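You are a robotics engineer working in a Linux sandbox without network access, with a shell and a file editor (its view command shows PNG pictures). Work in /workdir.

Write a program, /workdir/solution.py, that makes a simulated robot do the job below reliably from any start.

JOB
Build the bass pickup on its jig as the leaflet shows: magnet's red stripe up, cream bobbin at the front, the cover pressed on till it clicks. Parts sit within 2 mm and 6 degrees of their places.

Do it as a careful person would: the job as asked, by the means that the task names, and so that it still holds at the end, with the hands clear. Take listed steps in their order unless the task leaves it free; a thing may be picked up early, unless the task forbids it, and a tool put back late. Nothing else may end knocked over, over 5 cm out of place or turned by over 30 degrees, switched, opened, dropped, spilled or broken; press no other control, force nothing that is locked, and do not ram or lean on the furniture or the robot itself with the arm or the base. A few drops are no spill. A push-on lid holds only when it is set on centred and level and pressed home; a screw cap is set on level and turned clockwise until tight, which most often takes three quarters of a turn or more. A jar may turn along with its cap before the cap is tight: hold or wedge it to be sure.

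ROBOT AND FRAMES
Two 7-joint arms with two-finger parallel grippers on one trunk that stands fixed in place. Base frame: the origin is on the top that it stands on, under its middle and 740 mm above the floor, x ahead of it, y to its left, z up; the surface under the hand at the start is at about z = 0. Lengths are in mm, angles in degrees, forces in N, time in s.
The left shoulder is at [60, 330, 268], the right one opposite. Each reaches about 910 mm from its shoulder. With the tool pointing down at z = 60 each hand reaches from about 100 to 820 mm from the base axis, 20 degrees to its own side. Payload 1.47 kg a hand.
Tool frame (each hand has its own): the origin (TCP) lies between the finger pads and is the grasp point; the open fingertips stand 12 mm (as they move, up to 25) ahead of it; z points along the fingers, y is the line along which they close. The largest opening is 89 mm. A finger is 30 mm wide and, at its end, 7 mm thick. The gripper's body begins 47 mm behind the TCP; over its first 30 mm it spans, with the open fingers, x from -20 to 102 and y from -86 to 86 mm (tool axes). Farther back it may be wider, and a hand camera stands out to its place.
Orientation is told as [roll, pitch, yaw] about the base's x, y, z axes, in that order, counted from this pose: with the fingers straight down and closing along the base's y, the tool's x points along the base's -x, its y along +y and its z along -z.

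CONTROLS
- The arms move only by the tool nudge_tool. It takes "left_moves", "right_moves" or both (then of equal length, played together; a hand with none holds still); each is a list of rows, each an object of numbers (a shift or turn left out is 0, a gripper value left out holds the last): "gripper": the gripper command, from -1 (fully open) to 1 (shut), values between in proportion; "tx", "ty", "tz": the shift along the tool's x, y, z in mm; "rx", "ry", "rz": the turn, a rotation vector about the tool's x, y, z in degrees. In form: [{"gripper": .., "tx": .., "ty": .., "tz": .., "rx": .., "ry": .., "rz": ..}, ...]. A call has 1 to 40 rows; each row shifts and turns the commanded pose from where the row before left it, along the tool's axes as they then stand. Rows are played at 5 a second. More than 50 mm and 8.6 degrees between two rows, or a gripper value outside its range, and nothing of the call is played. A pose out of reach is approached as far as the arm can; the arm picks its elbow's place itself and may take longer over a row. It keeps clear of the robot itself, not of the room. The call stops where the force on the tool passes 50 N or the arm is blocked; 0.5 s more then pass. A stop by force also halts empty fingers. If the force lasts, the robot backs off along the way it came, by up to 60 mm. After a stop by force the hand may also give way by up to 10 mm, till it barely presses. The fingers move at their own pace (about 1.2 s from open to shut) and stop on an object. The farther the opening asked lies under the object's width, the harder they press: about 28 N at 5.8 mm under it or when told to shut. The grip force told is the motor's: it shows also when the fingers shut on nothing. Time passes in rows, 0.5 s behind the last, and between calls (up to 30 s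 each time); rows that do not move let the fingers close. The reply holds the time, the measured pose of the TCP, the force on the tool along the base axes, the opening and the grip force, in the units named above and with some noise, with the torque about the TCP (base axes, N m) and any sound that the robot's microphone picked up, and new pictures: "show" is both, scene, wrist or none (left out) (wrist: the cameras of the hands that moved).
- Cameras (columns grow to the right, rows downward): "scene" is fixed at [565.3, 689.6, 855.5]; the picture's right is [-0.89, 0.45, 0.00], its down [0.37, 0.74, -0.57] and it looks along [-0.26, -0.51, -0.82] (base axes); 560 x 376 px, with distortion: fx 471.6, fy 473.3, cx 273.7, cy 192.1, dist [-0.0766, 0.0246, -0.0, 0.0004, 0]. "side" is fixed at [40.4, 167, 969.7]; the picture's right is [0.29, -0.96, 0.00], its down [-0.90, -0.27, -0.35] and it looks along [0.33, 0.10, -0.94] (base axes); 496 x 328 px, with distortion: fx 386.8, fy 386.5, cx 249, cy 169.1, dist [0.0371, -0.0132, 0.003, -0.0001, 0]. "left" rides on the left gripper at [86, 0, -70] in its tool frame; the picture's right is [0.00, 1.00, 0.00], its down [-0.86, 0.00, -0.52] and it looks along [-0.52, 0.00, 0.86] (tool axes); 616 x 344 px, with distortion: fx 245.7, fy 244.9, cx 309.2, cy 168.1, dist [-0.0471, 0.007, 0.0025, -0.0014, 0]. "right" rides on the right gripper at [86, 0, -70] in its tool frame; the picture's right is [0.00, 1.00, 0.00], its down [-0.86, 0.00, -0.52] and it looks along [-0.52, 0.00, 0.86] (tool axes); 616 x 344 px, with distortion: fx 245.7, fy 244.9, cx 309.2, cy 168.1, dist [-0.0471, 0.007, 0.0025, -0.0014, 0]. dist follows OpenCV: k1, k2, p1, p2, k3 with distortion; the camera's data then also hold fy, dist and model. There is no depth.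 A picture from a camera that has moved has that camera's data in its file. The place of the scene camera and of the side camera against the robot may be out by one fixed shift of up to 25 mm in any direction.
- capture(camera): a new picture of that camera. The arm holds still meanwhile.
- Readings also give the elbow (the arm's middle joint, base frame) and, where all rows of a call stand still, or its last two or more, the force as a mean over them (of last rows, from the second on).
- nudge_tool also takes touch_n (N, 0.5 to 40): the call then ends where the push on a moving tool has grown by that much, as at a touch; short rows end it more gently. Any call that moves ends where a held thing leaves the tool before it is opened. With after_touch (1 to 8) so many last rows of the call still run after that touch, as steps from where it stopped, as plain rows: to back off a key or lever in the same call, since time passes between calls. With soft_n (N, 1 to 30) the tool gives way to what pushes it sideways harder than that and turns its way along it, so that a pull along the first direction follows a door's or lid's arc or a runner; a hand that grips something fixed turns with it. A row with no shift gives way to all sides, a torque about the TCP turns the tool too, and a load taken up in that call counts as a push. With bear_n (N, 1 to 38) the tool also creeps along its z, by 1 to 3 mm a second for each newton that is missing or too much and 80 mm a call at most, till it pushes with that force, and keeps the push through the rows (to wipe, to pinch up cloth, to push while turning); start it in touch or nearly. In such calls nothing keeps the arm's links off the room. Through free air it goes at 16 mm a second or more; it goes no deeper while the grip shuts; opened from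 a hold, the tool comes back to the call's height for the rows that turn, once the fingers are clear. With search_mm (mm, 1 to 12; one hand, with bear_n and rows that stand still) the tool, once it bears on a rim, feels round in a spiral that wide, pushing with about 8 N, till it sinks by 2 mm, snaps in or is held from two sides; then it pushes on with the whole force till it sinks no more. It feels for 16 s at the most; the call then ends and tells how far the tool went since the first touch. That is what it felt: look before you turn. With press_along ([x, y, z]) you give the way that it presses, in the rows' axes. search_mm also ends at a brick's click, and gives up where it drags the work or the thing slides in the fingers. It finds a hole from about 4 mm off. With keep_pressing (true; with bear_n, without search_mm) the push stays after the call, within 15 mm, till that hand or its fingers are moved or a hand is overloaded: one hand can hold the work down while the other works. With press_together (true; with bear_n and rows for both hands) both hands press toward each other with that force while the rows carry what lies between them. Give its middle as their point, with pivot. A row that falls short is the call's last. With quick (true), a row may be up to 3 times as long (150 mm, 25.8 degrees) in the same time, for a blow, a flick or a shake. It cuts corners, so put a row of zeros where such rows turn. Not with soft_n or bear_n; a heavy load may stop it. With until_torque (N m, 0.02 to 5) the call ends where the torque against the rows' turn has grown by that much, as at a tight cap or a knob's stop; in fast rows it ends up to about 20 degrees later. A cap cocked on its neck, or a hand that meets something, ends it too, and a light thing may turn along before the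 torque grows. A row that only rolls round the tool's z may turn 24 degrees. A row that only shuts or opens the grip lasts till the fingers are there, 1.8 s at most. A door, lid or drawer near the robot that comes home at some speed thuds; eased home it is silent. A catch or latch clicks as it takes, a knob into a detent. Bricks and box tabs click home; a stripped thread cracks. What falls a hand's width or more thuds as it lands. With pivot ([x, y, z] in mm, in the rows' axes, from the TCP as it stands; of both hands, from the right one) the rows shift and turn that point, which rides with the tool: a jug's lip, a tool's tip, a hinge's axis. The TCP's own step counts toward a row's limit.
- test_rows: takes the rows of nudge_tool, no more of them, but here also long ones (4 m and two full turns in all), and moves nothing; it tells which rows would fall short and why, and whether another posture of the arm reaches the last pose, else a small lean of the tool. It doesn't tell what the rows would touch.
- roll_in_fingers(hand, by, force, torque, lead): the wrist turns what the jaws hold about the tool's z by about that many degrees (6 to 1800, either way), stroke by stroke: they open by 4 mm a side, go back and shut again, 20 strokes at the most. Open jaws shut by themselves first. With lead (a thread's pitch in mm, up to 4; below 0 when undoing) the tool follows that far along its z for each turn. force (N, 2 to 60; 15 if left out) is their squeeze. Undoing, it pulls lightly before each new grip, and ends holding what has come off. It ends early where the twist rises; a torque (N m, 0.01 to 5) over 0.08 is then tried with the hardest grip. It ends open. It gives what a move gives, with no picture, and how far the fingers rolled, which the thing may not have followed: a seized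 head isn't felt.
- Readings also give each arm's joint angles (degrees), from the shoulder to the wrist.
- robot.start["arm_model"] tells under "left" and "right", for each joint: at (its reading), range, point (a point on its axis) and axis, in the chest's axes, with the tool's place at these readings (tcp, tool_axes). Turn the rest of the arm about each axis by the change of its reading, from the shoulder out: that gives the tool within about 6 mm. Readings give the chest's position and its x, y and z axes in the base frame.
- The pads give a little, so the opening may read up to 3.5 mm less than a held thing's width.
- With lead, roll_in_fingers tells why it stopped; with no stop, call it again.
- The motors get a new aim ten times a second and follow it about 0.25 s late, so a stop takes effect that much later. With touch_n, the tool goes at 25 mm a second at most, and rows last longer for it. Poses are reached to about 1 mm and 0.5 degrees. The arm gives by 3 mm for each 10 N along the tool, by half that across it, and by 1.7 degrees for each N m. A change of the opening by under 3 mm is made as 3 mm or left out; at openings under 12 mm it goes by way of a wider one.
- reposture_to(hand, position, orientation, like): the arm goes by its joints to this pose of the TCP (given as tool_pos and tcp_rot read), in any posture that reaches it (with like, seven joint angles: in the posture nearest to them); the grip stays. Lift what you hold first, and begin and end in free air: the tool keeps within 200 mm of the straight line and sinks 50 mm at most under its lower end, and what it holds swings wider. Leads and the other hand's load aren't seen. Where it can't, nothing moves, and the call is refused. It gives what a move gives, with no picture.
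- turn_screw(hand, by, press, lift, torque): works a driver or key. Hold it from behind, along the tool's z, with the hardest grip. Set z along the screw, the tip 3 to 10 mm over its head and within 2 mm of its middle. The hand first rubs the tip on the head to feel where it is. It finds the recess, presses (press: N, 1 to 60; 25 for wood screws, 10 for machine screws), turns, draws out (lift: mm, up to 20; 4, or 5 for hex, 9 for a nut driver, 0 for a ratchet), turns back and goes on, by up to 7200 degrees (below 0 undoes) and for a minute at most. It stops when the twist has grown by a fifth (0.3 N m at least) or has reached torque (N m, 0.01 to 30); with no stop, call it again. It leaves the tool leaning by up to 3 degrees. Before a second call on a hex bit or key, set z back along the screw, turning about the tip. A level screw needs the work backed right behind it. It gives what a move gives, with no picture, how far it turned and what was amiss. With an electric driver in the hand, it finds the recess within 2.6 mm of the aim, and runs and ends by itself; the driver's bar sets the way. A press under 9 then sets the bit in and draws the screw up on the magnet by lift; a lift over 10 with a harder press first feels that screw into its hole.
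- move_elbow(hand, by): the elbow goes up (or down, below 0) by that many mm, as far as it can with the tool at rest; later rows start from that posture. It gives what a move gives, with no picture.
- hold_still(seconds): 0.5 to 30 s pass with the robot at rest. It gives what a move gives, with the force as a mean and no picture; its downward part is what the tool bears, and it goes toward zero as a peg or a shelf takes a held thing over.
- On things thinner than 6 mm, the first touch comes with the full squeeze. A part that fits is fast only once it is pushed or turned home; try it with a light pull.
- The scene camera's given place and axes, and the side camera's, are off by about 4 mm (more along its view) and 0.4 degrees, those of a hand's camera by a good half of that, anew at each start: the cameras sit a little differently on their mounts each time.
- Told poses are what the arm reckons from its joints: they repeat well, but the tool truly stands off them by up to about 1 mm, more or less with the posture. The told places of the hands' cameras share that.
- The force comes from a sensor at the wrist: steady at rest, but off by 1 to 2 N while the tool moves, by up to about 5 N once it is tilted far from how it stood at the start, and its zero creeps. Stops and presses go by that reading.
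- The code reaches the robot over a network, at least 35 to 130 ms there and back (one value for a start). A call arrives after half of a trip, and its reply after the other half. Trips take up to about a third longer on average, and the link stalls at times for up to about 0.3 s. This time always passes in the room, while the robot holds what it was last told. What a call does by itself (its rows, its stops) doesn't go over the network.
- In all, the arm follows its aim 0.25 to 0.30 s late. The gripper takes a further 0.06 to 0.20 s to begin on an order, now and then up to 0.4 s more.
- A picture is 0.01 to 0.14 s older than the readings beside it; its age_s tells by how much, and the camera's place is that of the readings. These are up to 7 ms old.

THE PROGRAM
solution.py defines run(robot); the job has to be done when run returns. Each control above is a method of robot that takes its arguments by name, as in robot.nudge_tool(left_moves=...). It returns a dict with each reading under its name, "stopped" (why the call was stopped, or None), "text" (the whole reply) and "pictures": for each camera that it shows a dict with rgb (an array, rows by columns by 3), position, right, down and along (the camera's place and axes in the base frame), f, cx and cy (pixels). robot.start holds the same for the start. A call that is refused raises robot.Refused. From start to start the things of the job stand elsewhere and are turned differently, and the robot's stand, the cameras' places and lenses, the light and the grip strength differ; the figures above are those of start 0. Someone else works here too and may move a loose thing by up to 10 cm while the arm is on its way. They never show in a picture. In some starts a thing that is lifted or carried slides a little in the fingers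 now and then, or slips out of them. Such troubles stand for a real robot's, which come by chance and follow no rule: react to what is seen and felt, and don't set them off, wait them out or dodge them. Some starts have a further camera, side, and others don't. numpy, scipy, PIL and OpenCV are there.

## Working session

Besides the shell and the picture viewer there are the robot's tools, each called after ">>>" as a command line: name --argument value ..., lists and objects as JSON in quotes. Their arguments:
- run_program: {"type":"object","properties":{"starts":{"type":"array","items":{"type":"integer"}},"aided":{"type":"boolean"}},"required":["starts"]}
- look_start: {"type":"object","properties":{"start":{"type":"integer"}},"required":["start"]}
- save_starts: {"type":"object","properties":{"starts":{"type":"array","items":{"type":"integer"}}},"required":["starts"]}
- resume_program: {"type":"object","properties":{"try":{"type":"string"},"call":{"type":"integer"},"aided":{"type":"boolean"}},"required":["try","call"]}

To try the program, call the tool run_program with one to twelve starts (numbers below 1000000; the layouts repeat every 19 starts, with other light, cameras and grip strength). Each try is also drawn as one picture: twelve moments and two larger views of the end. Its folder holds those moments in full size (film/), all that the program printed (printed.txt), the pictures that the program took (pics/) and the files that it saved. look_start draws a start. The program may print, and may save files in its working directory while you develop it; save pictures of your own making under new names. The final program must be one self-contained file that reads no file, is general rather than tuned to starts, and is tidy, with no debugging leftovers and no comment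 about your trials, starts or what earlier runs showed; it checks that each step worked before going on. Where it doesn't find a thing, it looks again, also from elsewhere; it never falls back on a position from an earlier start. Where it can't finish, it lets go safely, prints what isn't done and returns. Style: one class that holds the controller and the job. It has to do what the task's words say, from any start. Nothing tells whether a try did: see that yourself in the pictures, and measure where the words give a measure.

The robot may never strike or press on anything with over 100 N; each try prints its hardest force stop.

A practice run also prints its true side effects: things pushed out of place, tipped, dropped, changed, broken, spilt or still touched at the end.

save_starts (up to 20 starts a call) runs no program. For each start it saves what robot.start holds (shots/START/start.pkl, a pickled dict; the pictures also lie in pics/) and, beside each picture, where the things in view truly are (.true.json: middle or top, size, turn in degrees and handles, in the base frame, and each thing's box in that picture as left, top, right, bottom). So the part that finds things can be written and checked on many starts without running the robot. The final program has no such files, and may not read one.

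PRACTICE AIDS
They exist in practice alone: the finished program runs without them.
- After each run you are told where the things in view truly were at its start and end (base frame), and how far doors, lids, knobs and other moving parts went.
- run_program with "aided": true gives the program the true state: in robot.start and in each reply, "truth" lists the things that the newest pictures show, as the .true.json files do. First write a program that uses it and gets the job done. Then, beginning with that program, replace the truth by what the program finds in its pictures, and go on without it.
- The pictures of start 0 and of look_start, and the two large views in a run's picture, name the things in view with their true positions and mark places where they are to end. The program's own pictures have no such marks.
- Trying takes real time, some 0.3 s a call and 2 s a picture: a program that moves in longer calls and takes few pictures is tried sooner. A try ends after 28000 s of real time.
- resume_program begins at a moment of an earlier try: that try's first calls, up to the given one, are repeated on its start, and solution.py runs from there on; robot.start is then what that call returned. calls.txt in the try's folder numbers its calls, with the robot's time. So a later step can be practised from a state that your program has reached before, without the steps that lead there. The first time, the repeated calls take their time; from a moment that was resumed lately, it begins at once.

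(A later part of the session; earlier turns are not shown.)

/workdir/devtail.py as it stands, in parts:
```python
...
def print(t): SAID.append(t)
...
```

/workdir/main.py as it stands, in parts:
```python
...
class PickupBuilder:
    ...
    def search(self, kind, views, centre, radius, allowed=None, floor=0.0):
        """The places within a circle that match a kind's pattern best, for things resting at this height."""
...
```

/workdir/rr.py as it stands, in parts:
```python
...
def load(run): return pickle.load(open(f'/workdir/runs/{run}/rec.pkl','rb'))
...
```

```bash
cd /workdir && sed -n 850,1260p main.py
```

```text
            self.note_things(views + self.look_round(self.jig[:2, 3], 235, 20), self.jig[:2, 3], 400)
        self.jig_by_hand[self.hand] = self.jig

    def lettering(self, views, jig):
        """How much print there is where the jig, in this pose, would have the word FRONT."""
        strip = carry(jig @ frame((0, -31, 0)), top_face(50, 8, 6.4, 0.7))[None]
        amount = 0
        for view in views:
            if carry(inv(jig), self.camera(view)[:3, 3])[1] < 20:
                shades = cv2.remap(view.image, self.project(view, strip).astype(np.float32), None, cv2.INTER_LINEAR).mean(2)
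                amount = max(amount, np.mean(shades < 0.8 * np.percentile(shades, 75)))
        return amount

    def on_the_table(self, places, margin):
        """Which places lie between the robot and the leaflet, and this far off the robot's feet."""
        along, behind, _ = carry(inv(self.leaflet), places).T
        return self.off_the_robot(places, margin) & (places[:, 0] > 0) & (behind < np.where(abs(along) < 215, -5, 40))

    def beside_jig(self, places):
        x, y, _ = carry(inv(self.jig), places).T
        return np.minimum(slab(x, y, 148, 78), slab(x, y, 192, 22))

    def deck(self):
        """The height of the top of what stands on the jig."""
        return max([18.0] + [kind.seat[2] + kind.face for kind in PARTS if kind.name in self.built])

    def unclaimed(self, places, margin=4.0):
        """Which places lie on the table beside the jig and the parts."""
        free = self.on_the_table(places, 5) & (self.beside_jig(places) > 2)
        for part in self.things:
            if part.kind in PARTS and part.score > part.kind.likely:
                free &= slab(*carry(inv(part.pose), places).T[:2], *part.kind.size[:2]) > margin
        return free

    def note_wood(self, views, centre, radius):
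        """Map the wooden rests and the rack, which the fingers have to stay clear of."""
        self.wood = self.wood[norm(self.wood[:, :2] - centre, axis=1) > radius]
        for height in (6, 11):
            maps, points = self.mosaic(views, centre, radius, height, 1.5, [WOOD])
            wood = points[cv2.erode(maps[WOOD], np.ones((2, 2))) > 0.55] + [0, 0, 1]
            self.wood = np.r_[self.wood, wood[self.unclaimed(wood, 2) & (norm(wood[:, :2] - centre, axis=1) <= radius)]]

    def note_bare_mat(self, views, centre, radius):
        maps, points = self.mosaic(views, centre, radius, 0, 15, [MAT])
        bare = points[cv2.erode(maps[MAT], np.ones((5, 5))) > 0.6][:, :2]
        self.bare = np.r_[self.bare[norm(self.bare - centre, axis=1) > radius], bare[norm(bare - centre, axis=1) <= radius]]

    def note_things(self, views, centre, radius):
        """Replace what is known within a circle by what these pictures show."""
        self.things = [thing for thing in self.things if norm(thing.pose[:2, 3] - centre) > radius]
        for kind in PARTS:
            if kind.name not in self.built:
                found = self.search(kind, views, centre, radius, lambda places: self.on_the_table(places, 10))
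                if norm(centre - self.jig[:2, 3]) < radius:
                    found += self.search(kind, views, self.jig[:2, 3], 70, floor=self.deck())
                best = max([thing.score for thing in found], default=0)
                self.things += [thing for thing in found if thing.score > max(0.12, 0.8 * best)]
        self.note_wood(views, centre, radius)
        self.note_bare_mat(views, centre, radius)
        poles = [thing for kind in (POLE, LYING_POLE) for thing in self.search(kind, views, centre, radius, self.unclaimed)]
        for pole in sorted(poles, key=lambda pole: -pole.score):
            rivals = [thing for thing in self.things if thing.kind in (POLE, LYING_POLE) and thing.kind is not pole.kind]
            alone = all(norm(rival.pose[:2, 3] - pole.pose[:2, 3]) > 20 for rival in rivals)
            if pole.score > (0.25 if alone else 0.58):
                self.things.append(pole)

    def survey(self, place, height=150, radius=210):
        reach = place - SHOULDER[self.hand]
        centre = self.in_the_open(SHOULDER[self.hand] + min(norm(reach), 600) * unit(reach))
        views = self.look_round(centre, height)
        if views:
            self.note_things(views, centre, radius + norm(centre - place) / 2)

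    def letdowns_at(self, pose):
        return sum(norm(place - pose[:2, 3]) < 10 for place in self.letdowns)

    def find(self, *kinds):
        """The most promising loose thing of these kinds, surveying further afield as needed."""
        if self.look_again_at is not None:
            place, self.look_again_at = self.look_again_at, None
            self.survey(place)
        ring = [carry(self.jig, (*(230 * heading(angle)), 0))[:2] for angle in range(0, 360, 60)]
        places = [self.jig[:2, 3]] + ring
        while True:
            merits = [(thing.score * 0.8 ** self.letdowns_at(thing.pose), thing) for thing in self.things if thing.kind in kinds]
            merit, thing = max(merits, key=lambda pair: pair[0] + (pair[1].kind is POLE and pair[0] > 0.6), default=(0, None))
            if thing and (merit > thing.kind.likely or not places):
                return thing
            if not places:
                raise RuntimeError(f"no {kinds[0].name} was found")
            self.survey(places.pop(0))

    # Handling things

    def measure(self, thing, grasp):
        """Look at a part from two sides and fit its pose, flat on the table or leaning on something."""
        kind, place, yaw = thing.kind, thing.pose[:2, 3], yaw_of(grasp.pose @ DOWN)
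        views = self.look_from(place, 85, [yaw + (90 if self.winding(grasp.pose) < -180 else -90)])
        views.append(self.look(raised(grasp.pose, 55), opening=FULL_OPENING))
        found = self.search(kind, views, place, 40, floor=thing.pose[2, 3])
        if not found:
            raise RuntimeError(f"the {kind.name} is no longer there")
        flat, flat_quality = self.fit(kind.outline, found[0].pose, views, LYING_FLAT)
        thing.pose, quality = flat, flat_quality
        for _ in range(3):
            rough = self.align(kind, raised(found[0].pose, 5), views, (5, 5, 8, 9, 9, 4))
            pose, free_quality = self.fit(kind.outline, rough, views, ANY_POSE)
            if free_quality > max(quality, flat_quality + 0.05):
                thing.pose, quality = pose, free_quality
            if quality > 0.75:
                break
        if quality < (0.5 if self.letdowns_at(thing.pose) else 0.62):
            raise RuntimeError(f"the {kind.name} could not be measured")
        self.things = [other for other in self.things if other.kind is not kind] + [thing]
        self.note_wood(views, thing.pose[:2, 3], 60)

    def measure_pole(self, pole, grasp):
        views = [self.look(raised(grasp.pose, 45), opening=32)]
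        found = self.search(POLE, views, pole.pose[:2, 3], 5)
        if not found or found[0].score < 0.25:
            raise RuntimeError("no pole stands there")
        pole.pose = self.fit(POLE.outline, found[0].pose, views, (2, 2) + (0.01,) * 4, reaches=(2.5, 2, 1.5))[0]
        grasp.pose = pole.pose @ grasp.local

    def measure_lying_pole(self, pole):
        views = self.look_round(pole.pose[:2, 3], 80)
        fine = SimpleNamespace(**{**vars(LYING_POLE), "cell": 0.7, "yaws": range(0, 180, 3)})
        found = self.search(fine, views, pole.pose[:2, 3], 10) if views else []
        if not found or found[0].score < 0.25:
            raise RuntimeError("no pole lies there")
        pole.pose = found[0].pose
        self.note_wood(views, pole.pose[:2, 3], 60)

    def take(self, thing, grasp):
        self.go(raised(grasp.pose, 42), opening=grasp.opening)
        self.move(raised(grasp.pose, thing.kind.size[2] + 8), 5)
        self.settle()
        if self.lower(grasp.pose, 5) > 3:
            raise RuntimeError(f"the fingers met something beside the {thing.kind.name}")
        self.grip(0)
        if abs(self.opening() - grasp.width) > 2.5:
            self.grip(grasp.opening)
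            raise RuntimeError(f"the {thing.kind.name} is not between the fingers")
        local = inv(self.tool()) @ thing.pose
        local[1, 3] = inv(grasp.local)[1, 3]
        self.held = SimpleNamespace(kind=thing.kind, pose=local, width=self.opening(), opening=grasp.opening)
        self.target, self.things = None, [other for other in self.things if other is not thing]
        self.rise(45)

    def release(self):
        held, self.held = self.held, None
        self.grip(held.opening)
        self.rise(45, stride=50)

    def free_spots(self):
        """Places on the mat within easy reach, the roomiest and nearest first."""
        spots = np.array([spot for spot in self.bare if 330 < norm(spot - SHOULDER[self.hand]) < 560
                          and norm(spot - self.jig[:2, 3]) < 330 and not self.way_out(spot)])
        if not len(spots):
            return spots
        taken = np.vstack([self.obstacles(spot)[::3, :2] for spot in spots[::25]] + self.letdowns)
        room = np.minimum(cKDTree(taken).query(spots)[0], 100)
        return spots[np.argsort(norm(spots - self.tool()[:2, 3], axis=1) / 10 - room)]

    def put_down(self):
        """Set what the hand holds on a free spot of the mat, turned so that it is easy to take again."""
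        kind = self.held.kind
        for spot in self.free_spots()[:24:2]:
            options, obstacles = [], self.obstacles(spot)
            for turn in range(0, 360, 30):
                thing = SimpleNamespace(kind=kind, score=1.0, pose=frame((*spot, 0), turn))
                later = min(self.crowding(grasp.pose, grasp.opening, obstacles) + abs(self.wrist_radius(grasp.pose) - 400) / 50
                            for grasp in self.raising_grasps(thing)) if kind is LYING_POLE else 0
                options.append(SimpleNamespace(pose=thing.pose @ inv(self.held.pose), thing=thing,
                                               opening=self.held.opening, cost=later))
            choice = self.choose(options, worst=12)
            if choice:
                self.target = choice.thing
                self.go(raised(choice.pose, 45), max(choice.pose[2, 3] + 55, CRUISE + 15))
                self.move(raised(choice.pose, 14), 8)
                self.move(raised(choice.pose, -6), 2, touch_n=3)
                self.release()
                self.things.append(choice.thing)
                return choice.thing
        raise RuntimeError(f"there is no room to put the {kind.name} down")

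    def let_go(self):
        """Lower whatever is still held straight down until it bears, and open there."""
        self.settle()
        self.look_again_at = self.tool()[:2, 3]
        if self.held:
            self.lower(raised(self.tool(), -self.tool()[2, 3]), 6)
            self.release()

    def raising_grasps(self, pole):
        """Leaning grips with a corner of the fingers on either end of a lying pole."""
        lean = np.radians(-RAISING_LEAN)
        tips = (2.5 - POLE_LENGTH / 2 + 15 * np.cos(lean), 0, 15 * np.sin(lean) - 0.3)
        return [self.grasp_option(pole, frame(yaw=yaw) @ hand_pose(tips, 0, RAISING_LEAN, 9.5), 9.5) for yaw in (0, 180)]

    def stand_up(self, pole):
        """Stand a lying pole on its end, moving it first to an open place if it may lean on something."""
        for _ in range(3):
            self.plan_grasp(pole)
            self.measure_lying_pole(pole)
            around = carry(inv(pole.pose), self.obstacles(pole.pose[:2, 3], pole))
            free = np.min(slab(*around.T[:2], *pole.kind.size[:2]), initial=np.inf) > 5
            grasp = self.choose(self.raising_grasps(pole), pole, worst=6) if free else None
            if grasp and not self.letdowns_at(pole.pose) % 2:
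                self.take(pole, grasp)
                upright = frame(yaw=yaw_of(grasp.local @ DOWN)) @ frame((-POLE_LENGTH / 2, 0, POLE_RADIUS), pitch=90)
                self.held.kind, self.held.pose = POLE, self.held.pose @ upright
                return self.put_down()
            self.take(pole, self.plan_grasp(pole))
            pole = self.put_down()
        raise RuntimeError("there is no room to stand the pole up")

    def pick_up(self, thing):
        """Take a part in a grip that suits the jig, moving it first to an open place if need be."""
        for _ in range(3):
            self.measure(thing, self.plan_grasp(thing))
            grasp = self.plan_grasp(thing)
            self.take(thing, grasp)
            if grasp.direct:
                return
            thing = self.put_down()
        raise RuntimeError(f"there is no room to take the {thing.kind.name} by its middle")

    # Building

    def seat_of(self, kind):
        if kind is PLATE:
            return self.jig @ frame(kind.seat)
        return self.jig @ raised(self.built[PLATE.name], -PLATE.seat[2]) @ frame(kind.seat)

    def seat_in(self, hole):
        bobbin, x = POLE_HOLES[hole]
        return self.jig @ self.built[bobbin.name] @ frame((x, 0, PLATE_TOP - bobbin.seat[2]))

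    def check_hold(self, view):
        """Measure the part in the fingers; one picture judges distance poorly, so only a clear slide counts."""
        kind, guess = self.held.kind, view.tool @ self.held.pose
        spread = np.array((0.5, 4, 4, 6, 0.4, 0.4) if kind is PLATE else (4, 0.5, 4, 0.3, 6, 0.4))
        pose, quality = self.fit(kind.outline, guess, [view], spread)
        for _ in range(3):
            if quality < 0.75:
                again = self.fit(kind.outline, self.align(kind, guess, [view], spread * 1.3), [view], spread)
                pose, quality = max((pose, quality), again, key=lambda result: result[1])
        if quality < 0.5:
            raise RuntimeError(f"the {kind.name} could not be measured in the fingers")
        shift, sight = pose[:3, 3] - guess[:3, 3], unit(guess[:3, 3] - self.camera(view)[:3, 3])
        if norm(np.cross(shift, sight)) > 1.3 or abs(shift @ sight) > 5 or norm(to_step(inv(guess) @ pose)[3:]) > 3:
            self.held.pose = inv(view.tool) @ pose

    def insert(self, seat):
        """Carry the held part over its seat and lower it in, feeling for the way if it bears too early."""
        kind = self.held.kind
        if kind is POLE:
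            seat = seat @ frame(yaw=-yaw_of(inv(self.held.pose) @ DOWN))
        choice = self.choose([SimpleNamespace(pose=raised(seat @ frame(yaw=turn) @ inv(self.held.pose), 12), turn=turn,
                                              opening=self.held.opening, cost=4.0 * (turn % 180 != 0))
                              for turn in range(0, 360, 30 if kind is POLE else 180)])
        if choice is None:
            raise RuntimeError(f"the {kind.name} cannot be brought to the jig in this grip")
        seat = seat @ frame(yaw=choice.turn)
        clear = (50 if self.deck() > 30 else 41) - seat[2, 3]
        for _ in range(3):
            above = raised(seat @ inv(self.held.pose), clear + 8)
            if kind is POLE:
                self.go(above, above[2, 3])
            else:
                self.check_hold(self.look(above, above[2, 3]))
            goal = seat @ inv(self.held.pose)
            self.move(raised(goal, clear), 3)
            self.settle()
            if self.lower(raised(goal, kind.let_go)) + kind.let_go > kind.entered:
                self.play([{}, {}, {}], bear_n=8, search_mm=5, press_along=np.round(-self.tool()[2, :3], 3).tolist())
                self.settle()
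            if self.tool()[2, 3] - goal[2, 3] < kind.entered + 1:
                return
            self.rise(above[2, 3] - self.tool()[2, 3] + 10, stride=50)
        raise RuntimeError(f"the {kind.name} did not go in")

    def press_home(self):
        """Push the cover down, still in the grip, until it clicks."""
        for _ in range(9):
            if self.clicked or abs(self.readings[self.hand + "_ft_force"][2]) > 40:
                break
            self.move(raised(self.aim[self.hand], -2), 1, rest=2)
        if not self.clicked:
            raise RuntimeError("the cover did not click")
        self.move(raised(self.tool(), 0.3), 2)

    def is_seated(self, kind):
        """Measure whether a part sits in its place on the jig, and note how it lies there."""
        seat = self.seat_of(kind)
        views = self.look_round(seat[:2, 3], 100)
        if not views or not any(found.score > 0.25 for found in self.search(kind, views, seat[:2, 3], 6, floor=seat[2, 3])):
            return False
        pose, quality = self.fit(kind.outline, seat, views, (3, 3, 3, 2, 3, 3), self.screens(), (4, 3, 2, 1.5, 1.5))
        if quality < 0.5:
            return False
        self.things = [thing for thing in self.things if thing.kind is not kind]
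        off = to_step(inv(seat) @ pose)
        if norm(off[:2]) > 1.8 or off[2] > 1.6 or abs(off[3]) > 4 or abs(off[4]) > 1.5 or abs(off[5]) > 3:
            self.things.append(SimpleNamespace(kind=kind, score=1.0, pose=pose))
            return False
        pose = inv(self.jig) @ pose
        self.built[kind.name] = frame((*pose[:2, 3], kind.seat[2]), yaw_of(pose))
        return True

    def is_filled(self, hole):
        """Feel with the shut fingers, turned across the row, whether a pole's top stands over this hole."""
        outward = np.sign(POLE_HOLES[hole][0].seat[1]) * (self.jig[:3, 1])
        top = raised(self.seat_in(hole), POLE_LENGTH)
        pose = min((hand_pose(top[:3, 3] + 5 * outward, yaw_of(top) + turn) for turn in (90, 270)),
                   key=lambda pose: abs(self.winding(pose) + 180))
        self.go(raised(pose, 18), pose[2, 3] + 45, opening=0)
        self.grip(0)
        self.settle()
        gap = self.lower(raised(pose, -3)) - 3
        self.rise(40)
        return -1.6 < gap < 2.5

    def fit_part(self, kind, again):
        if again and (kind is not COVER or self.clicked) and self.is_seated(kind):
            return
        if self.clicked:
            raise RuntimeError("the cover clicked but is not seen to sit right")
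        self.target = self.find(kind)
        self.pick_up(self.target)
        self.insert(self.seat_of(kind))
        if kind is COVER:
            self.press_home()
        self.release()
        if not self.is_seated(kind):
            raise RuntimeError(f"the {kind.name} does not sit right")

    def fit_pole(self, hole, again):
        if not (again and self.is_filled(hole)):
            self.target = pole = self.find(POLE, LYING_POLE)
            if pole.kind is LYING_POLE:
                pole = self.stand_up(pole)
            grasp = self.plan_grasp(pole)
            self.measure_pole(pole, grasp)
            self.take(pole, grasp)
            self.insert(self.seat_in(hole))
            self.release()
            if not self.is_filled(hole):
                self.look_again_at = self.jig[:2, 3]
                raise RuntimeError("the pole does not stand in its hole")
        self.filled.add(hole)

    def recover(self):
        """Get the hand free and clear after a setback."""
        if self.target is not None and self.look_again_at is None:
            self.look_again_at = self.target.pose[:2, 3]
            self.letdowns.append(self.look_again_at)
            self.things = [thing for thing in self.things if thing is not self.target]
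        self.target = None
        self.settle()
        self.rise(max(CRUISE - self.tool()[2, 3], 0), stride=30)
        if self.held:
            try:
                self.put_down()
            except RuntimeError as trouble:
                print(f"Setback: {trouble}")
                self.let_go()
            self.target = None

    def persist(self, step, subject):
        for attempt in range(ATTEMPTS):
            try:
                if attempt:
                    self.recover()
                step(subject, attempt > 0)
                return
            except RuntimeError as trouble:
                print(f"Setback: {trouble}")
        raise RuntimeError("too many setbacks")

    def build(self):
        self.find_jig()
        for kind in PARTS[:-1]:
            self.persist(self.fit_part, kind)
        self.survey(self.jig[:2, 3], 200, 280)
        for hole in range(len(POLE_HOLES)):
            self.persist(self.fit_pole, hole)
        self.persist(self.fit_part, COVER)

    def run(self):
        try:
            self.build()
            print("The pickup is built and the cover has clicked.")
        except RuntimeError as trouble:
            missing = [kind.name for kind in PARTS if kind.name not in self.built]
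            print(f"Stopped: {trouble}. Not fitted: {', '.join(missing)}; poles in: {len(self.filled)} of 8.")
        try:
            self.recover()
            self.rise(100, stride=45)
        except RuntimeError as trouble:
            print(f"While clearing the hand: {trouble}")


def run(robot):
    PickupBuilder(robot).run()
```

```bash
cd /workdir && cat devtail.py chaos.py off.py ed.py sm.py rr.py jd.py
```

```text
# ---- development only ----
import pickle, time, traceback, sys, os
def fm(T): return np.round(np.r_[T[:3,3],Rotation.from_matrix(T[:3,:3]).as_euler('xyz',degrees=True)],1).tolist()
class Rec:
    def __init__(s,r,log=None):
        s.r=r; s.start=r.start; s.Refused=r.Refused; s.log=[('start',None,r.start)]
    def __getattr__(s,k):
        f=getattr(s.r,k)
        def g(**a):
            try: out=f(**a)
            except s.Refused as e: s.log.append((k,a,str(e))); raise
            s.log.append((k,a,out)); return dict(out)
        return g
def short(x):
    if isinstance(x,np.ndarray): return str(fm(x if x[2,2]>-.2 else x@DOWN) if x.shape==(4,4) else np.round(x,1).tolist() if x.size<8 else x.shape).replace(' ','')
    if isinstance(x,SimpleNamespace):
        d=vars(x)
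        if 'pattern' in d: return x.name
        if 'told' in d: return 'v%s'%d.get('n','')
        return '<'+' '.join(short(d[k]) if k in('kind','pose') else k[0]+'=%.2f'%d[k] for k in ('kind','pose','score','cost') if k in d)+'>'
    if isinstance(x,(list,tuple)): return '['+' '.join(short(y) for y in x[:6])+('..%d'%len(x) if len(x)>6 else '')+']'
    if isinstance(x,(float,np.floating)): return '%.2f'%x
    return 'fn' if callable(x) else str(x)
def instrument(b,out):
    depth=[0]; b.t0=time.time()
    def w(t): out.write('%s%s\n'%(' '*depth[0],t)); out.flush()
    b.w=w
    def stamp(): return '#%d t%.0f r%.0f'%(len(b.robot.log)-1,b.readings['clock'],time.time()-b.t0)
    def wrap(name,enter=True,res=False,args=slice(None)):
        f=getattr(b,name)
        def g(*a,**k):
            if enter: w('%s(%s) %s'%(name,' '.join(short(x) for x in a[args]),stamp()))
            depth[0]+=1
            try: r=f(*a,**k)
            except RuntimeError as e:
                if not getattr(e,'seen',0): e.seen=1; w('!! %s %s'%(e,stamp()))
                raise
            finally: depth[0]-=1
            if res: w('%s%s -> %s'%(name,'' if enter else '(%s)'%' '.join(short(x) for x in a[args]),short(r)))
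            return r
        setattr(b,name,g)
    for n in 'find_jig calibrate park survey fit_part fit_pole measure measure_pole measure_lying_pole take put_down let_go stand_up insert press_home recover'.split(): wrap(n)
    wrap('is_seated',True,True); wrap('is_filled',True,True,slice(0,1))
    wrap('fit',False,True,slice(2,3)); wrap('align',False,True,slice(0,0)); wrap('choose',False,True,slice(0,0)); wrap('lettering',False,True,slice(0,0))
    f0=b.search
    def search(kind,views,centre,radius,*a,**k):
        r=f0(kind,views,centre,radius,*a,**k)
        if radius<60 or kind in (JIG,LEAFLET): w('search(%s) -> %s'%(short(views),short(r[:2])))
        return r
    b.search=search
    f1=b.note_things
    def note(*a):
        f1(*a); w('things '+short(a[0])+' '+'; '.join('%s %.0f,%.0f %.2f'%(t.kind.name,*t.pose[:2,3],t.score) for t in sorted(b.things,key=lambda t:-t.score)[:17]))
    b.note_things=note
    f2=b.view_of
    def view_of(*a):
        v=f2(*a); v.n=len(b.robot.log)-1
        return v
    b.view_of=view_of
    f3=b.play
    def play(rows,opening=None,show='none',**k):
        n=len(b.robot.log)
        try: return f3(rows,opening,show,**k)
        finally:
            r=b.robot.log[-1][2]; h=b.hand
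            if isinstance(r,dict) and (k or r['stopped'] or 'heard' in r['text'] or len(rows)==1 or abs(r[h+'_ft_force'][2])>4):
                w('play#%d %s %s F%s op%.1f gf%.0f %s %s'%(n,list(k),short(b.tool()),short(np.array(r[h+'_ft_force'])),b.opening(),r[h+'_grip_force'],(r['stopped'] or '').partition(': ')[2][:44],r['text'].partition('heard:')[2].split('\n')[0]))
    b.play=play
    f4=b.check_hold
    def hold(v):
        old=b.held.pose; f4(v); w('hold change %s'%short(to_step(inv(old)@b.held.pose))) if old is not b.held.pose else 0
    b.check_hold=hold
    f6=b.raise_elbow
    def el():
        n=len(b.robot.log); e0=b.readings[b.hand+'_elbow']; f6()
        if len(b.robot.log)>n: w('elbow#%d %s %s -> %s J%s %s'%(n,b.hand,e0,b.readings[b.hand+'_elbow'],np.round(b.readings[b.hand+'_joint angles']).astype(int).tolist(),b.readings['stopped']))
    b.raise_elbow=el
    f5=b.within_reach
    def wr(pose,ap):
        r=f5(pose,ap)
        if not r: w('unreachable %s %s'%(short(pose),str(b.robot.log[-1][2].get('text','') if isinstance(b.robot.log[-1][2],dict) else b.robot.log[-1][2])[:130].replace('\n',' ')))
        return r
    b.within_reach=wr
import builtins
SAID=[]
def print(t): SAID.append(t)
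def run(robot):
    rec=Rec(robot); b=PickupBuilder(rec); instrument(b,open('trace.txt','w'))
    try: JOB(b)
    except Exception: b.w(traceback.format_exc()); print('CRASH',traceback.format_exc()[-300:])
    finally:
        b.w('\n'.join(SAID)); builtins.print(len(SAID)-1,'setbacks;',SAID[-1][-150:] if SAID else '')
        pickle.dump(rec.log,open('rec.pkl','wb'))
def JOB(b): b.run()

def JOB(b, P_PART=0.5, P_POLE=0.4):
    rng=np.random.default_rng(int(abs(b.readings['left_tool_pos'][0]*1000+b.readings['right_tool_pos'][1]*10+np.asarray(b.robot.start['pictures']['left']['rgb']).sum()))%2**31)
    armed=[False]; first=[True]
    ins=b.insert; fol=b.follow; per=b.persist
    def insert(seat):
        armed[0]=first[0] and rng.random()<(P_POLE if b.held.kind is POLE else P_PART); first[0]=False
        return ins(seat)
    def follow(poses,opening=None,show='none',**k):
        if not (armed[0] and b.held): return fol(poses,opening,show,**k)
        armed[0]=False
        near=[i for i,p in enumerate(poses) if norm(p[:2,3]-b.jig[:2,3])<(70 if b.held.kind is POLE else 130)] or [len(poses)-1]
        i=int(rng.choice(near)); rows,aim=b.rows_for(poses[:i+2]); rows[min(i,len(rows)-1)]['gripper']=float(np.clip(1-2*(b.held.width+14)/FULL_OPENING,-1,1))
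        kind=b.held.kind; b.held=None
        b.play(rows+[{}]*4); b.settle(); b.look_again_at=b.tool()[:2,3]
        r=b.robot.capture(camera='scene'); r2=b.robot.capture(camera=b.hand)
        word={'baseplate':'baseplate','magnet':'bar magnet','cover':'cover','pole':'pole piece'}.get(kind.name,kind.name)
        seen={tuple(t['centre']):t for rr in (r,r2) for t in (rr.get('truth') or []) if word in t['name'] and 'rest' not in t['name']}
        b.w('DROP %s at %s: %s'%(kind.name,short(carry(inv(b.jig),b.tool()[:3,3])),'; '.join('%s tilt %s z%s'%(short(carry(inv(b.jig),t['centre']).round()),t.get('tilt'),t.get('foot_top_z')) for t in seen.values() if kind is not POLE or not (t['centre'][2] in (13,35) and t.get('tilt',0)<3))))
        raise RuntimeError('the part slipped out of the fingers (made to)')
    def persist(step,subject):
        first[0]=True
        try: per(step,subject)
        except RuntimeError as e:
            b.w('GAVE UP')
            if not isinstance(subject,int): raise
            raise
    b.insert=insert; b.follow=follow; b.persist=persist
    b.run()
import re,numpy as np,importlib
from types import SimpleNamespace
from rr import *
import main as M
from main import *
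from scipy.spatial.transform import Rotation
def fm(T): return np.round(np.r_[T[:3,3],Rotation.from_matrix(T[:3,:3]).as_euler('xyz',degrees=True)],1).tolist()
def P(t):
    v=[float(x) for x in t.split(',')] if isinstance(t,str) else t
    return frame(v[:3],v[5],v[4],v[3])
class Off:
    def __init__(s,run):
        s.L=load(run); s.T=open(f'/workdir/runs/{run}/trace.txt').read().split('\n')
        b=s.b=PickupBuilder(SimpleNamespace(start=s.L[0][2]))
        b.leaflet=P(re.search(r'<leaflet \[(.*?)\]','\n'.join(s.T)).group(1))
        i=next(i for i,t in enumerate(s.T) if 'calibrate()' in t); t=next(t for t in s.T[i:] if 'fit([' in t)
        vs=s.views(t); b.hand=vs[0].camera; b.jig=P(re.search(r'\[\[(.*?)\]',t).group(1))
        pose,q=b.fit(np.r_[JIG_BASE,JIG_BLOCK],b.jig,vs,LYING_FLAT+(3,3,3,.3,.3,.3),b.screens(),(10,7,5,4,3,2,1.5,1.5))
        b.jig=frame((*pose[:2,3],0),yaw_of(pose))
    def V(s,n):
        r=s.L[n][2]; s.b.readings.update(r); h=[h for h in r['pictures'] if h in SHOULDER][0]
        return s.b.view_of(h,r['pictures'][h])
    def views(s,t): return [s.V(int(n)) for n in re.findall(r'v(\d+)',t.split('->')[0])]
import cv2
from mont import mont
def crop(b,v,centre,half=22,z=9,pts=(),gamma=0.7):
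    c=np.round(b.project(v,np.array([centre],float))[0]).astype(int)
    im=cv2.getRectSubPix(np.asarray(v.raw if hasattr(v,'raw') else v.image,np.float32),(2*half+1,2*half+1),tuple(map(float,c)))
    im=bgr(np.clip(255*(np.clip(cv2.resize(im,None,fx=z,fy=z,interpolation=cv2.INTER_CUBIC),0,255)/255)**gamma,0,255).astype(np.uint8))
    for P_,col in pts:
        for p in b.project(v,P_): cv2.circle(im,tuple(np.round((p-c+half+.5)*z-.5).astype(int).tolist()),1,col,-1)
    return im
class Ed:
    def __init__(s,f='/workdir/main.py'): s.f=f; s.s=open(f).read()
    def rep(s,a,b,n=1):
        assert s.s.count(a)>=1,a
        assert n==0 or s.s.count(a)==n,(s.s.count(a),a)
        s.s=s.s.replace(a,b)
    def cut(s,a,b,new):
        assert s.s.count(a)==1,(s.s.count(a),a)
        i=s.s.index(a); j=s.s.index(b,i+1); s.s=s.s[:i]+new+s.s[j:]
    def save(s): open(s.f,'w').write(s.s)
"""summary of runs: python sm.py 017"""
import sys,glob,re
for d in sorted(glob.glob(f'/workdir/runs/{sys.argv[1]}_start*'),key=lambda d:int(d.split('start')[1])):
    try: T=open(d+'/trace.txt').read().split('\n')
    except OSError: continue
    t='\n'.join(T)
    print('==',d.split('/')[-1],'searches',t.count("'search_mm'"),'elbow',t.count('elbow#'),'surveys',t.count('survey('),'parks',t.count('park()'),'holdchg',re.findall(r'hold change (\S+)',t)[:4],'blocked',t.count('blocked'),re.findall(r'#\d+ t\d+ r\d+',t)[-1])
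    c=0
    for i,l in enumerate(T):
        if '!!' in l or 'Traceback' in l:
            c+=1
            if c<=int(sys.argv[2] if len(sys.argv)>2 else 5): print('   L%d'%(i+1),l.strip()[3:110])
import pickle,sys,numpy as np
def load(run): return pickle.load(open(f'/workdir/runs/{run}/rec.pkl','rb'))
def show(L,a,b,rows=3,full=False):
    for n in range(a,b+1):
        m,k,r=L[n]
        k=dict(k); mv=[x for x in k if x.endswith('_moves')]
        h=mv[0][:-6] if mv else 'left'
        R=k.pop(mv[0]) if mv else []
        tot={c:round(sum(x.get(c,0) for x in R),1) for c in ('tx','ty','tz','rx','ry','rz')}
        print('#%d'%n,m,h,len(R),'rows',{c:v for c,v in tot.items() if v},k)
        if isinstance(r,dict) and h+'_tool_pos' in r:
            print('    ',r[h+'_tool_pos'],r[h+'_tcp_rot'],'F',r[h+'_ft_force'],'op',r[h+'_opening'],'t',r['clock'],r['stopped'])
            if full: print('    ',r['text'][:full].replace('\n',' | '))
        else: print('    ',str(r if not isinstance(r,dict) else r['text'])[:300])
if __name__=='__main__':
    show(load(sys.argv[1]),int(sys.argv[2]),int(sys.argv[3]),full=int(sys.argv[4]) if len(sys.argv)>4 else 0)
def swivel(r,h):
    S=np.array([60,330 if h=='left' else -330,268.]); e=np.array(r[h+'_elbow'])-S
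    from scipy.spatial.transform import Rotation
    R=Rotation.from_euler('xyz',r[h+'_tcp_rot'],degrees=True).as_matrix()
    w=np.array(r[h+'_tool_pos'])+R@[0,0,300.]-S; u=w/np.linalg.norm(w)
    up=np.array([0,0,1.])-u*u[2]; up/=np.linalg.norm(up); side=np.cross(up,u)
    return np.degrees(np.arctan2(e@side,e@up))
def pic(L,n):
    p=L[n][2]['pictures']; return np.asarray(list(p.values())[0]['rgb'])
def bgr(a): return np.ascontiguousarray(a[...,::-1])
import sys,glob,pickle,numpy as np
from rr import load
def hist(run):
    L=load(run); out=[]
    for i,(k,a,r) in enumerate(L):
        if isinstance(r,dict) and 'left_joint angles' in r: out.append((i,k,r))
    return out
if __name__=='__main__':
  for run in sys.argv[1:]:
    H=hist(run)
    for h,sh in (('left',(60,330)),('right',(60,-330))):
        J=np.array([r[h+'_joint angles'] for _,_,r in H]); P=np.array([r[h+'_tool_pos'] for _,_,r in H]); E=np.array([r[h+'_elbow'] for _,_,r in H])
        if np.ptp(P[15:,0])<5: continue
        az=np.degrees(np.arctan2(P[:,1]-sh[1],P[:,0]-sh[0]))
        d=(J[:,0]-az+180)%360-180
        print(run,h,'J1',J[:,0].min().round(),J[:,0].max().round(),'J1-az',d.min().round(),d.max().round(),'J3',J[:,2].min().round(),J[:,2].max().round(),'J5',J[:,4].min().round(),J[:,4].max().round(),'elbow z min',E[:,2].min().round())
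```

```bash
cd /workdir && cat > slips.py <<'E'
import glob,re,sys,numpy as np
from rr import load
for d in sorted(glob.glob('/workdir/runs/01[6-9]_start*')+glob.glob('/workdir/runs/02*_start*')):
    try: T=open(d+'/trace.txt').read().split('\n')
    except OSError: continue
    idx=[i for i,l in enumerate(T) if '!!' in l and 'slipped' in l and 'made to' not in l]
    if not idx: continue
    L=load(d.split('/')[-1])
    j=re.search(r'fit\(\[.*?\[\[(.*?)\]','\n'.join(T)); jig=np.array([float(x) for x in j.group(1).split(',')])
    for i in idx:
        n=int(re.search(r'#(\d+)',T[i]).group(1)); k,a,r=L[n]; h='left' if 'left_moves' in a else 'right'
        step=[l.strip()[:28] for l in T[:i] if re.match(r'\s*fit_(part|pole)',l)][-1]
        sub=[l.strip()[:8] for l in T[:i] if re.match(r'\s*(take|insert|put_down|press_home)',l)][-1]
        p=np.array(r[h+'_tool_pos']); p0=np.array(L[n-1][2].get(h+'_tool_pos',p))
        print(d.split('/')[-1],step,sub,'#%d'%n,'rows',len(a[h+'_moves']),[x for x in a if x not in(h+'_moves','show')],'from %.0f,z%.0f to %.0f,z%.0f'%(np.hypot(*(p0[:2]-jig[:2])),p0[2],np.hypot(*(p[:2]-jig[:2])),p[2]),(r['stopped'] or '')[:50])
E
python slips.py
```

```text
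017_start0 fit_pole(6 False) #241 t502  insert([ #250 rows 20 [] from 286,z85 to 125,z98 stopped in row 10 (left hand): the held thing left
017_start15 fit_part(cream bobbin True)  take(<cr #95 rows 4 [] from 248,z29 to 247,z74 stopped in row 4 (left hand): the held thing left 
018_start10 fit_part(black bobbin False) insert([ #87 rows 9 [] from 144,z78 to 11,z90 stopped in row 7 (left hand): the held thing left 
018_start10 fit_pole(6 False) #226 t526  insert([ #234 rows 17 [] from 245,z84 to 176,z97 stopped in row 6 (left hand): the held thing left 
018_start2 fit_part(black bobbin False) insert([ #89 rows 12 [] from 223,z78 to 18,z92 stopped in row 9 (left hand): the held thing left 
018_start3 fit_part(baseplate False) #2 insert([ #32 rows 14 [] from 161,z78 to 4,z74 stopped in row 11 (left hand): the held thing left
018_start3 fit_pole(6 False) #266 t609  put_down #280 rows 5 [] from 203,z76 to 203,z49 stopped in row 4 (left hand): the held thing left 
019_start20 fit_part(cream bobbin False) insert([ #123 rows 12 [] from 220,z75 to 44,z80 stopped in row 8 (left hand): the held thing left 
019_start20 fit_part(black bobbin True)  take(<bl #222 rows 4 [] from 20,z62 to 19,z107 stopped in row 4 (left hand): the held thing left 
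019_start25 fit_pole(6 True) #639 t1410  insert([ #651 rows 9 [] from 43,z98 to 43,z98 stopped in row 7 (right hand): the held thing left
019_start25 fit_pole(7 False) #732 t1632 take(<ly #742 rows 4 [] from 176,z27 to 176,z71 stopped in row 4 (right hand): the held thing left
019_start34 fit_part(baseplate False) #2 insert([ #32 rows 15 [] from 234,z69 to 29,z74 stopped in row 11 (left hand): the held thing left
019_start34 fit_pole(0 False) #160 t384  take(<po #166 rows 4 [] from 105,z39 to 105,z85 stopped in row 4 (left hand): the held thing left 
019_start34 fit_pole(7 True) #308 t658 r put_down #330 rows 25 [] from 93,z71 to 140,z76 stopped in row 25 (left hand): the held thing left
019_start37 fit_part(magnet False) #40 t insert([ #51 rows 18 [] from 157,z72 to 101,z77 stopped in row 7 (right hand): the held thing left
```

```bash
cd /workdir && grep -h "DROP" runs/019_start*/trace.txt -H | sed 's#runs/019_start##; s#/trace.txt##' | cut -c1-230
```

```text
19:  DROP pole at [-4.6,-34.8,98.4]: [-88.0,27.0,5.0] tilt 90 z[-1.0, 10.0]; [29.0,-60.0,5.0] tilt 90 z[-1.0, 11.0]
19:  DROP pole at [-52.5,51.2,96.9]: [-79.0,67.0,5.0] tilt 90 z[0.0, 10.0]; [10.0,11.0,35.0] tilt 180 z[22.0, 47.0]
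19:  DROP cover at [0.5,0.5,87.9]: [14.0,10.0,48.0] tilt 25 z[19.0, 77.0]
20:  DROP baseplate at [-0.5,0.4,74.1]: [2.0,8.0,33.0] tilt 4 z[19.0, 46.0]
20:  DROP magnet at [12.0,0.4,76.3]: [3.0,15.0,26.0] tilt 18 z[22.0, 31.0]
20:  DROP black bobbin at [-79.1,25.3,91.3]: [-100.0,39.0,11.0] tilt 7 z[0.0, 23.0]
20:  DROP pole at [-9.7,-10.9,96.1]: [9.0,18.0,46.0] tilt 90 z[39.0, 53.0]
20:  DROP pole at [8.5,-12.0,97.4]: [-8.0,1.0,46.0] tilt 90 z[40.0, 52.0]; [9.0,18.0,46.0] tilt 90 z[39.0, 53.0]
20:  DROP pole at [53.4,14.4,96.4]: [94.0,53.0,5.0] tilt 90 z[-2.0, 12.0]; [-11.0,6.0,46.0] tilt 90 z[39.0, 52.0]; [9.0,18.0,46.0] tilt 90 z[39.0, 53.0]
20:  DROP pole at [-30.4,-1.8,97.4]: [94.0,53.0,5.0] tilt 90 z[-2.0, 12.0]; [-12.0,7.0,46.0] tilt 90 z[39.0, 53.0]; [9.0,18.0,46.0] tilt 90 z[39.0, 53.0]; [-30.0,-11.0,60.0] tilt 0 z[47.0, 72.0]
22:  DROP magnet at [10.8,38.3,75.9]: [4.0,61.0,3.0] tilt 0 z[0.0, 6.0]
22:  DROP pole at [-28.3,12.0,97.7]: [165.0,12.0,5.0] tilt 90 z[-2.0, 11.0]; [-23.0,13.0,54.0] tilt 0 z[41.0, 66.0]
22:  DROP pole at [8.7,11.9,97.6]: [11.0,92.0,5.0] tilt 90 z[-2.0, 12.0]; [-47.0,104.0,5.0] tilt 90 z[-1.0, 11.0]
22:  DROP pole at [27.6,11.7,96.9]: [6.0,96.0,5.0] tilt 90 z[-2.0, 12.0]
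22:  DROP cover at [37.6,33.4,87.4]: [58.0,59.0,15.0] tilt 9 z[0.0, 31.0]
23:  DROP baseplate at [-0.5,-1.0,73.4]: [-16.0,53.0,14.0] tilt 12 z[0.0, 28.0]
23:  DROP magnet at [-0.8,0.6,76.6]: [0.0,1.0,28.0] tilt 90 z[22.0, 34.0]
25:  DROP cream bobbin at [-24.7,-0.9,78.8]: [-100.0,40.0,9.0] tilt 11 z[0.0, 17.0]
25:  DROP pole at [23.3,-4.7,98.1]: [2.0,15.0,54.0] tilt 0 z[41.0, 66.0]; [-147.0,26.0,5.0] tilt 90 z[-2.0, 11.0]
25:  DROP pole at [0.3,22.0,97.6]: [-81.0,78.0,5.0] tilt 90 z[-2.0, 12.0]; [10.0,12.0,34.0] tilt 180 z[22.0, 47.0]
26:  DROP baseplate at [-44.7,-61.3,74.3]: [-53.0,-72.0,14.0] tilt 5 z[-1.0, 28.0]
26:  DROP pole at [14.7,-18.6,97.7]: [21.0,-64.0,5.0] tilt 90 z[0.0, 10.0]
26:  DROP pole at [48.3,15.6,96.1]: [63.0,33.0,13.0] tilt 90 z[6.0, 19.0]; [21.0,-64.0,5.0] tilt 90 z[0.0, 10.0]
26:  DROP pole at [-14.2,12.1,98.0]: [63.0,33.0,13.0] tilt 90 z[6.0, 19.0]; [21.0,66.0,5.0] tilt 90 z[-1.0, 11.0]
27:  DROP baseplate at [-9.2,23.9,73.9]: [-23.0,62.0,13.0] tilt 10 z[0.0, 26.0]
27:  DROP cream bobbin at [0.9,-12.1,78.9]: [-22.0,95.0,7.0] tilt 0 z[0.0, 13.0]
27:  DROP black bobbin at [-57.0,22.3,91.4]: [-96.0,40.0,12.0] tilt 7 z[0.0, 24.0]
27:  DROP pole at [-22.8,-44.8,96.9]: [-42.0,-84.0,5.0] tilt 90 z[-2.0, 11.0]
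27:  DROP pole at [9.8,-11.6,97.3]: [-42.0,-84.0,5.0] tilt 90 z[-2.0, 11.0]
27:  DROP pole at [-8.3,11.7,97.4]: [-42.0,-84.0,5.0] tilt 90 z[-2.0, 11.0]; [5.0,74.0,5.0] tilt 90 z[0.0, 10.0]
27:  DROP cover at [0.9,-0.8,89.5]: [-0.0,0.0,34.0] tilt 0 z[23.0, 46.0]
28:  DROP cream bobbin at [-20.0,8.5,78.4]: [-61.0,94.0,11.0] tilt 90 z[0.0, 23.0]
32:  DROP baseplate at [0.0,0.4,73.4]: [-4.0,-59.0,13.0] tilt 10 z[0.0, 27.0]
32:  DROP magnet at [28.1,36.5,75.7]: [60.0,63.0,3.0] tilt 180 z[0.0, 6.0]
34:  DROP magnet at [-27.1,-63.2,75.8]: [-40.0,-89.0,3.0] tilt 0 z[0.0, 6.0]
34:  DROP pole at [32.8,-15.8,97.0]: [38.0,-68.0,5.0] tilt 90 z[-2.0, 11.0]
36:  DROP cream bobbin at [-40.0,32.1,78.4]: [-60.0,54.0,13.0] tilt 9 z[-1.0, 26.0]
36:  DROP black bobbin at [0.3,11.5,91.2]: [0.0,13.0,35.0] tilt 0 z[28.0, 41.0]
36:  DROP pole at [-29.0,-11.0,97.0]: [-62.0,-36.0,13.0] tilt 90 z[6.0, 19.0]
36:  DROP pole at [19.6,-11.2,97.4]: [-62.0,-36.0,13.0] tilt 90 z[6.0, 19.0]; [53.0,-10.0,27.0] tilt 90 z[21.0, 32.0]
36:  DROP pole at [-11.3,-0.9,99.7]: [-62.0,-36.0,13.0] tilt 90 z[6.0, 19.0]; [53.0,-10.0,27.0] tilt 90 z[21.0, 32.0]
```

```bash
cd /workdir && cat mont.py; for r in 37 32 23 28; do echo == $r; grep -n -A12 -E "DROP (magnet|cream)|slipped" runs/019_start$r/trace.txt | grep -v "choose\|unreach" | head -9 | cut -c1-250; done
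```

```text
import cv2,sys,numpy as np
def mont(files,out,cols,scale=1.0,gamma=1.0,labels=None):
    ims=[cv2.imread(f) if isinstance(f,str) else f for f in files]
    ims=[cv2.resize(i,None,fx=scale,fy=scale,interpolation=cv2.INTER_CUBIC) if i is not None else np.zeros((10,10,3),np.uint8) for i in ims]
    h=max(i.shape[0] for i in ims);w=max(i.shape[1] for i in ims)
    rows=(len(ims)+cols-1)//cols
    M=np.zeros((rows*h,cols*w,3),np.uint8)
    for k,i in enumerate(ims):
        if gamma!=1: i=(255*(i/255.)**gamma).astype(np.uint8)
        i=np.ascontiguousarray(i)
        if labels: cv2.putText(i,str(labels[k]),(4,16),0,0.55,(0,255,255),1)
        M[k//cols*h:k//cols*h+i.shape[0],k%cols*w:k%cols*w+i.shape[1]]=i
    cv2.imwrite(out,M)
if __name__=='__main__':
    mont(sys.argv[4:],sys.argv[1],int(sys.argv[2]),float(sys.argv[3]),labels=[f.split('/')[-1] for f in sys.argv[4:]])
== 37
61:  !! the part slipped out of the fingers #51 t130 r291
62-recover() #51 t130 r291
63-fit_part(magnet True) #52 t130 r294
64- is_seated(magnet) #52 t130 r294
69-  search([v53 v54 v55 v56]) -> []
70- is_seated -> False
71- survey([366.4,94.2]) #56 t146 r327
--
285:Setback: the part slipped out of the fingers
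== 32
37:  !! the part slipped out of the fingers (made to) #35 t93 r201
38-recover() #35 t93 r201
39-fit_part(baseplate True) #36 t95 r203
40- is_seated(baseplate) #36 t95 r203
45-  search([v37 v38 v39 v40]) -> [<baseplate [349.1,202.0,20.0,0.0,0.0,130.0] s=0.18>]
46- is_seated -> False
47- survey([353.3,197.7]) #40 t110 r236
--
93:  DROP magnet at [28.1,36.5,75.7]: [60.0,63.0,3.0] tilt 180 z[0.0, 6.0]
== 23
34:  !! the part slipped out of the fingers (made to) #33 t91 r198
35-recover() #33 t91 r198
36-fit_part(baseplate True) #34 t92 r200
37- is_seated(baseplate) #34 t92 r200
42-  search([v35 v36 v37 v38]) -> [<baseplate [358.1,194.1,20.0,0.0,0.0,120.0] s=0.23>]
43- is_seated -> False
44- survey([353.8,199.2]) #38 t107 r231
--
89:  DROP magnet at [-0.8,0.6,76.6]: [0.0,1.0,28.0] tilt 90 z[22.0, 34.0]
== 28
87:  DROP cream bobbin at [-20.0,8.5,78.4]: [-61.0,94.0,11.0] tilt 90 z[0.0, 23.0]
88:  !! the part slipped out of the fingers (made to) #69 t178 r405
89-recover() #69 t178 r405
90-fit_part(cream bobbin True) #70 t179 r406
91- is_seated(cream bobbin) #70 t179 r406
96-  search([v71 v72 v73 v74]) -> []
97- is_seated -> False
98- survey([373.0,206.8]) #74 t192 r436
--
```

```bash
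cd /workdir && sed -n 71,100p runs/019_start37/trace.txt | grep -v choose | cut -c1-330; sed -n 94,125p runs/019_start32/trace.txt | grep -v choose| cut -c1-260;  sed -n 90,118p runs/019_start23/trace.txt | grep -v choose| cut -c1-260; sed -n 98,118p runs/019_start28/trace.txt | grep -v choose| cut -c1-260
```

```text
 survey([366.4,94.2]) #56 t146 r327
  elbow#62 right [229.9, -295.1, 510.2] -> [172.9, -260.1, 534.0] J[16, 18, 41, 110, -14, 57, 55] None
  things [v58 v60 v63 v65] pole 258,78 0.96; pole 350,74 0.96; pole 340,-74 0.95; pole 310,216 0.93; pole 361,-242 0.86; pole 494,-209 0.84; lying pole 431,30 0.84; pole 417,45 0.74; black bobbin 174,54 0.68; cream bobbin 222,180 0.57; lying pole 410,84 0.56; lying pole 398,117 0.55; cover 490,178 0.52; lying pole 404,100 0.51; 
 survey([309.9,10.2]) #65 t160 r361
  elbow#66 right [236.0, -298.1, 506.0] -> [186.0, -268.9, 530.9] J[9, 20, 50, 110, -18, 57, -122] None
  things [v67 v68 v69 v70] pole 340,-75 0.97; pole 350,73 0.95; pole 258,77 0.94; lying pole 430,30 0.86; pole 361,-242 0.86; pole 494,-209 0.84; pole 417,44 0.78; pole 310,215 0.75; black bobbin 174,54 0.74; cream bobbin 222,180 0.60; lying pole 398,120 0.54; cover 490,178 0.52; pole 451,230 0.47; lying pole 410,85 0.46; lying 
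 survey([539.9,10.0]) #70 t177 r398
  elbow#71 right [-59.0, -179.9, 496.0] -> [40.0, -275.1, 560.1] J[-15, -11, 67, 133, 12, 52, 125] None
  elbow#74 right [284.1, -326.0, 464.1] -> [213.8, -244.1, 508.1] J[26, 26, 12, 93, -6, 61, 49] None
  things [v72 v73 v75 v76] pole 340,-75 0.97; pole 258,77 0.94; lying pole 432,29 0.92; pole 420,44 0.92; pole 361,-242 0.86; pole 353,73 0.86; pole 494,-209 0.84; pole 310,215 0.75; black bobbin 174,54 0.74; cream bobbin 222,180 0.60; magnet 406,101 0.54; pole 451,230 0.47; lying pole 408,10 0.44; pole 502,231 0.41; pole 347,-7
 measure(<magnet [406.4,101.5,0.0,0.0,0.0,110.0] s=0.54> <[406.4,101.5,26.9,0.0,0.0,-70.0] c=22.58>) #77 t196 r445
  search([v79 v80]) -> [<magnet [406.4,101.5,0.0,0.0,0.0,110.0] s=0.28>]
  fit([v79 v80]) -> [[406.9,101.6,-0.1,0.0,-0.0,108.2] 0.48]
  align() -> [408.6,101.7,1.4,-18.8,0.6,110.4]
  fit([v79 v80]) -> [[410.0,102.9,2.6,-34.3,1.0,110.5] 0.60]
  align() -> [403.0,98.5,-9.9,-17.0,0.7,110.5]
  !! the part slipped out of the fingers (made to) #75 t190 r422
recover() #75 t190 r422
fit_part(magnet True) #76 t191 r424
 is_seated(magnet) #76 t191 r424
  search([v77 v78 v79 v80]) -> []
 is_seated -> False
 survey([359.2,152.3]) #80 t206 r456
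  things [v81 v82 v83 v84] lying pole 277,262 0.95; pole 239,202 0.95; pole 488,146 0.93; pole 436,55 0.91; pole 440,185 0.91; pole 398,33 0.91; pole 88,147 0.79; black bobbin 471,348 0.75; pole 75,67 0.71; cream bobbin 533,204 0.60; pole 492,52 0.40; pole 531
 survey([353.1,198.0]) #84 t219 r487
  things [v85 v86 v87 v88] lying pole 277,261 0.96; pole 239,203 0.96; pole 440,186 0.94; pole 489,146 0.94; pole 436,56 0.93; pole 399,34 0.92; pole 88,147 0.79; black bobbin 471,348 0.75; lying pole 373,115 0.73; lying pole 337,106 0.73; pole 75,67 0.71; cre
 survey([191.2,34.6]) #88 t234 r521
  things [v90 v92 v94 v96] pole 440,186 0.94; pole 489,146 0.94; pole 86,146 0.93; pole 73,65 0.93; pole 237,202 0.92; pole 396,32 0.90; lying pole 276,261 0.89; pole 434,54 0.86; black bobbin 471,348 0.75; cream bobbin 535,204 0.62; cover 247,-27 0.59; lying 
 survey([413.6,-23.9]) #96 t250 r560
  !! the part slipped out of the fingers (made to) #72 t188 r425
recover() #72 t188 r425
fit_part(magnet True) #73 t189 r427
 is_seated(magnet) #73 t189 r427
  search([v74 v75 v76 v77]) -> [<magnet [357.8,195.3,21.6,0.0,0.0,40.0] s=0.16>]
 is_seated -> False
 survey([355.1,198.3]) #77 t204 r461
  things [v78 v79 v80 v81] pole 493,166 0.95; pole 285,284 0.94; pole 376,12 0.92; pole 234,319 0.92; pole 456,291 0.92; pole 314,229 0.90; black bobbin 540,318 0.75; cream bobbin 529,236 0.68; pole 390,-62 0.57; black bobbin 533,306 0.53; pole 61,58 0.49; cov
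 survey([354.1,198.1]) #81 t217 r492
  things [v82 v83 v84 v85] pole 493,166 0.95; pole 285,284 0.93; pole 376,13 0.93; pole 456,292 0.93; pole 234,319 0.91; pole 314,229 0.85; black bobbin 540,318 0.75; cream bobbin 530,236 0.67; pole 390,-62 0.57; black bobbin 532,306 0.52; pole 61,58 0.49; cov
 survey([191.6,35.4]) #85 t232 r527
  things [v87 v89 v91 v93] pole 493,166 0.95; pole 375,11 0.94; pole 285,284 0.93; pole 456,292 0.93; pole 234,319 0.91; pole 312,228 0.83; black bobbin 540,318 0.75; pole 388,-64 0.70; cream bobbin 530,236 0.67; cover 267,-46 0.63; black bobbin 532,306 0.52; 
 survey([413.8,-24.0]) #93 t248 r565
 survey([373.0,206.8]) #74 t192 r436
  elbow#76 left [56.9, 456.0, 538.0] -> [33.0, 411.1, 552.9] J[53, -25, -31, 149, -15, 53, -122] None
  things [v75 v77 v78 v79] pole 420,299 0.97; pole 249,213 0.97; pole 275,242 0.96; pole 178,181 0.95; pole 371,110 0.91; pole 332,89 0.90; pole 330,-67 0.84; pole 108,51 0.73; black bobbin 529,237 0.66; cover 441,59 0.42; lying pole 324,-104 0.35; lying pole 
 survey([352.8,198.7]) #79 t206 r467
  things [v80 v81 v82 v83] pole 275,242 0.97; pole 249,213 0.97; pole 178,181 0.97; pole 420,299 0.97; pole 371,110 0.94; pole 332,89 0.93; pole 330,-67 0.84; pole 108,51 0.73; black bobbin 529,237 0.65; cover 439,59 0.41; lying pole 324,-104 0.35; lying pole 
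 survey([189.7,36.6]) #83 t220 r498
  things [v85 v87 v89 v91] pole 420,299 0.97; pole 107,48 0.94; pole 274,240 0.93; pole 328,-71 0.93; pole 331,87 0.90; pole 247,211 0.85; pole 177,178 0.79; black bobbin 529,237 0.65; pole 369,109 0.62; lying pole 391,-85 0.38; cover 435,55 0.36; pole 370,-85
 survey([411.6,-23.7]) #91 t235 r534
```

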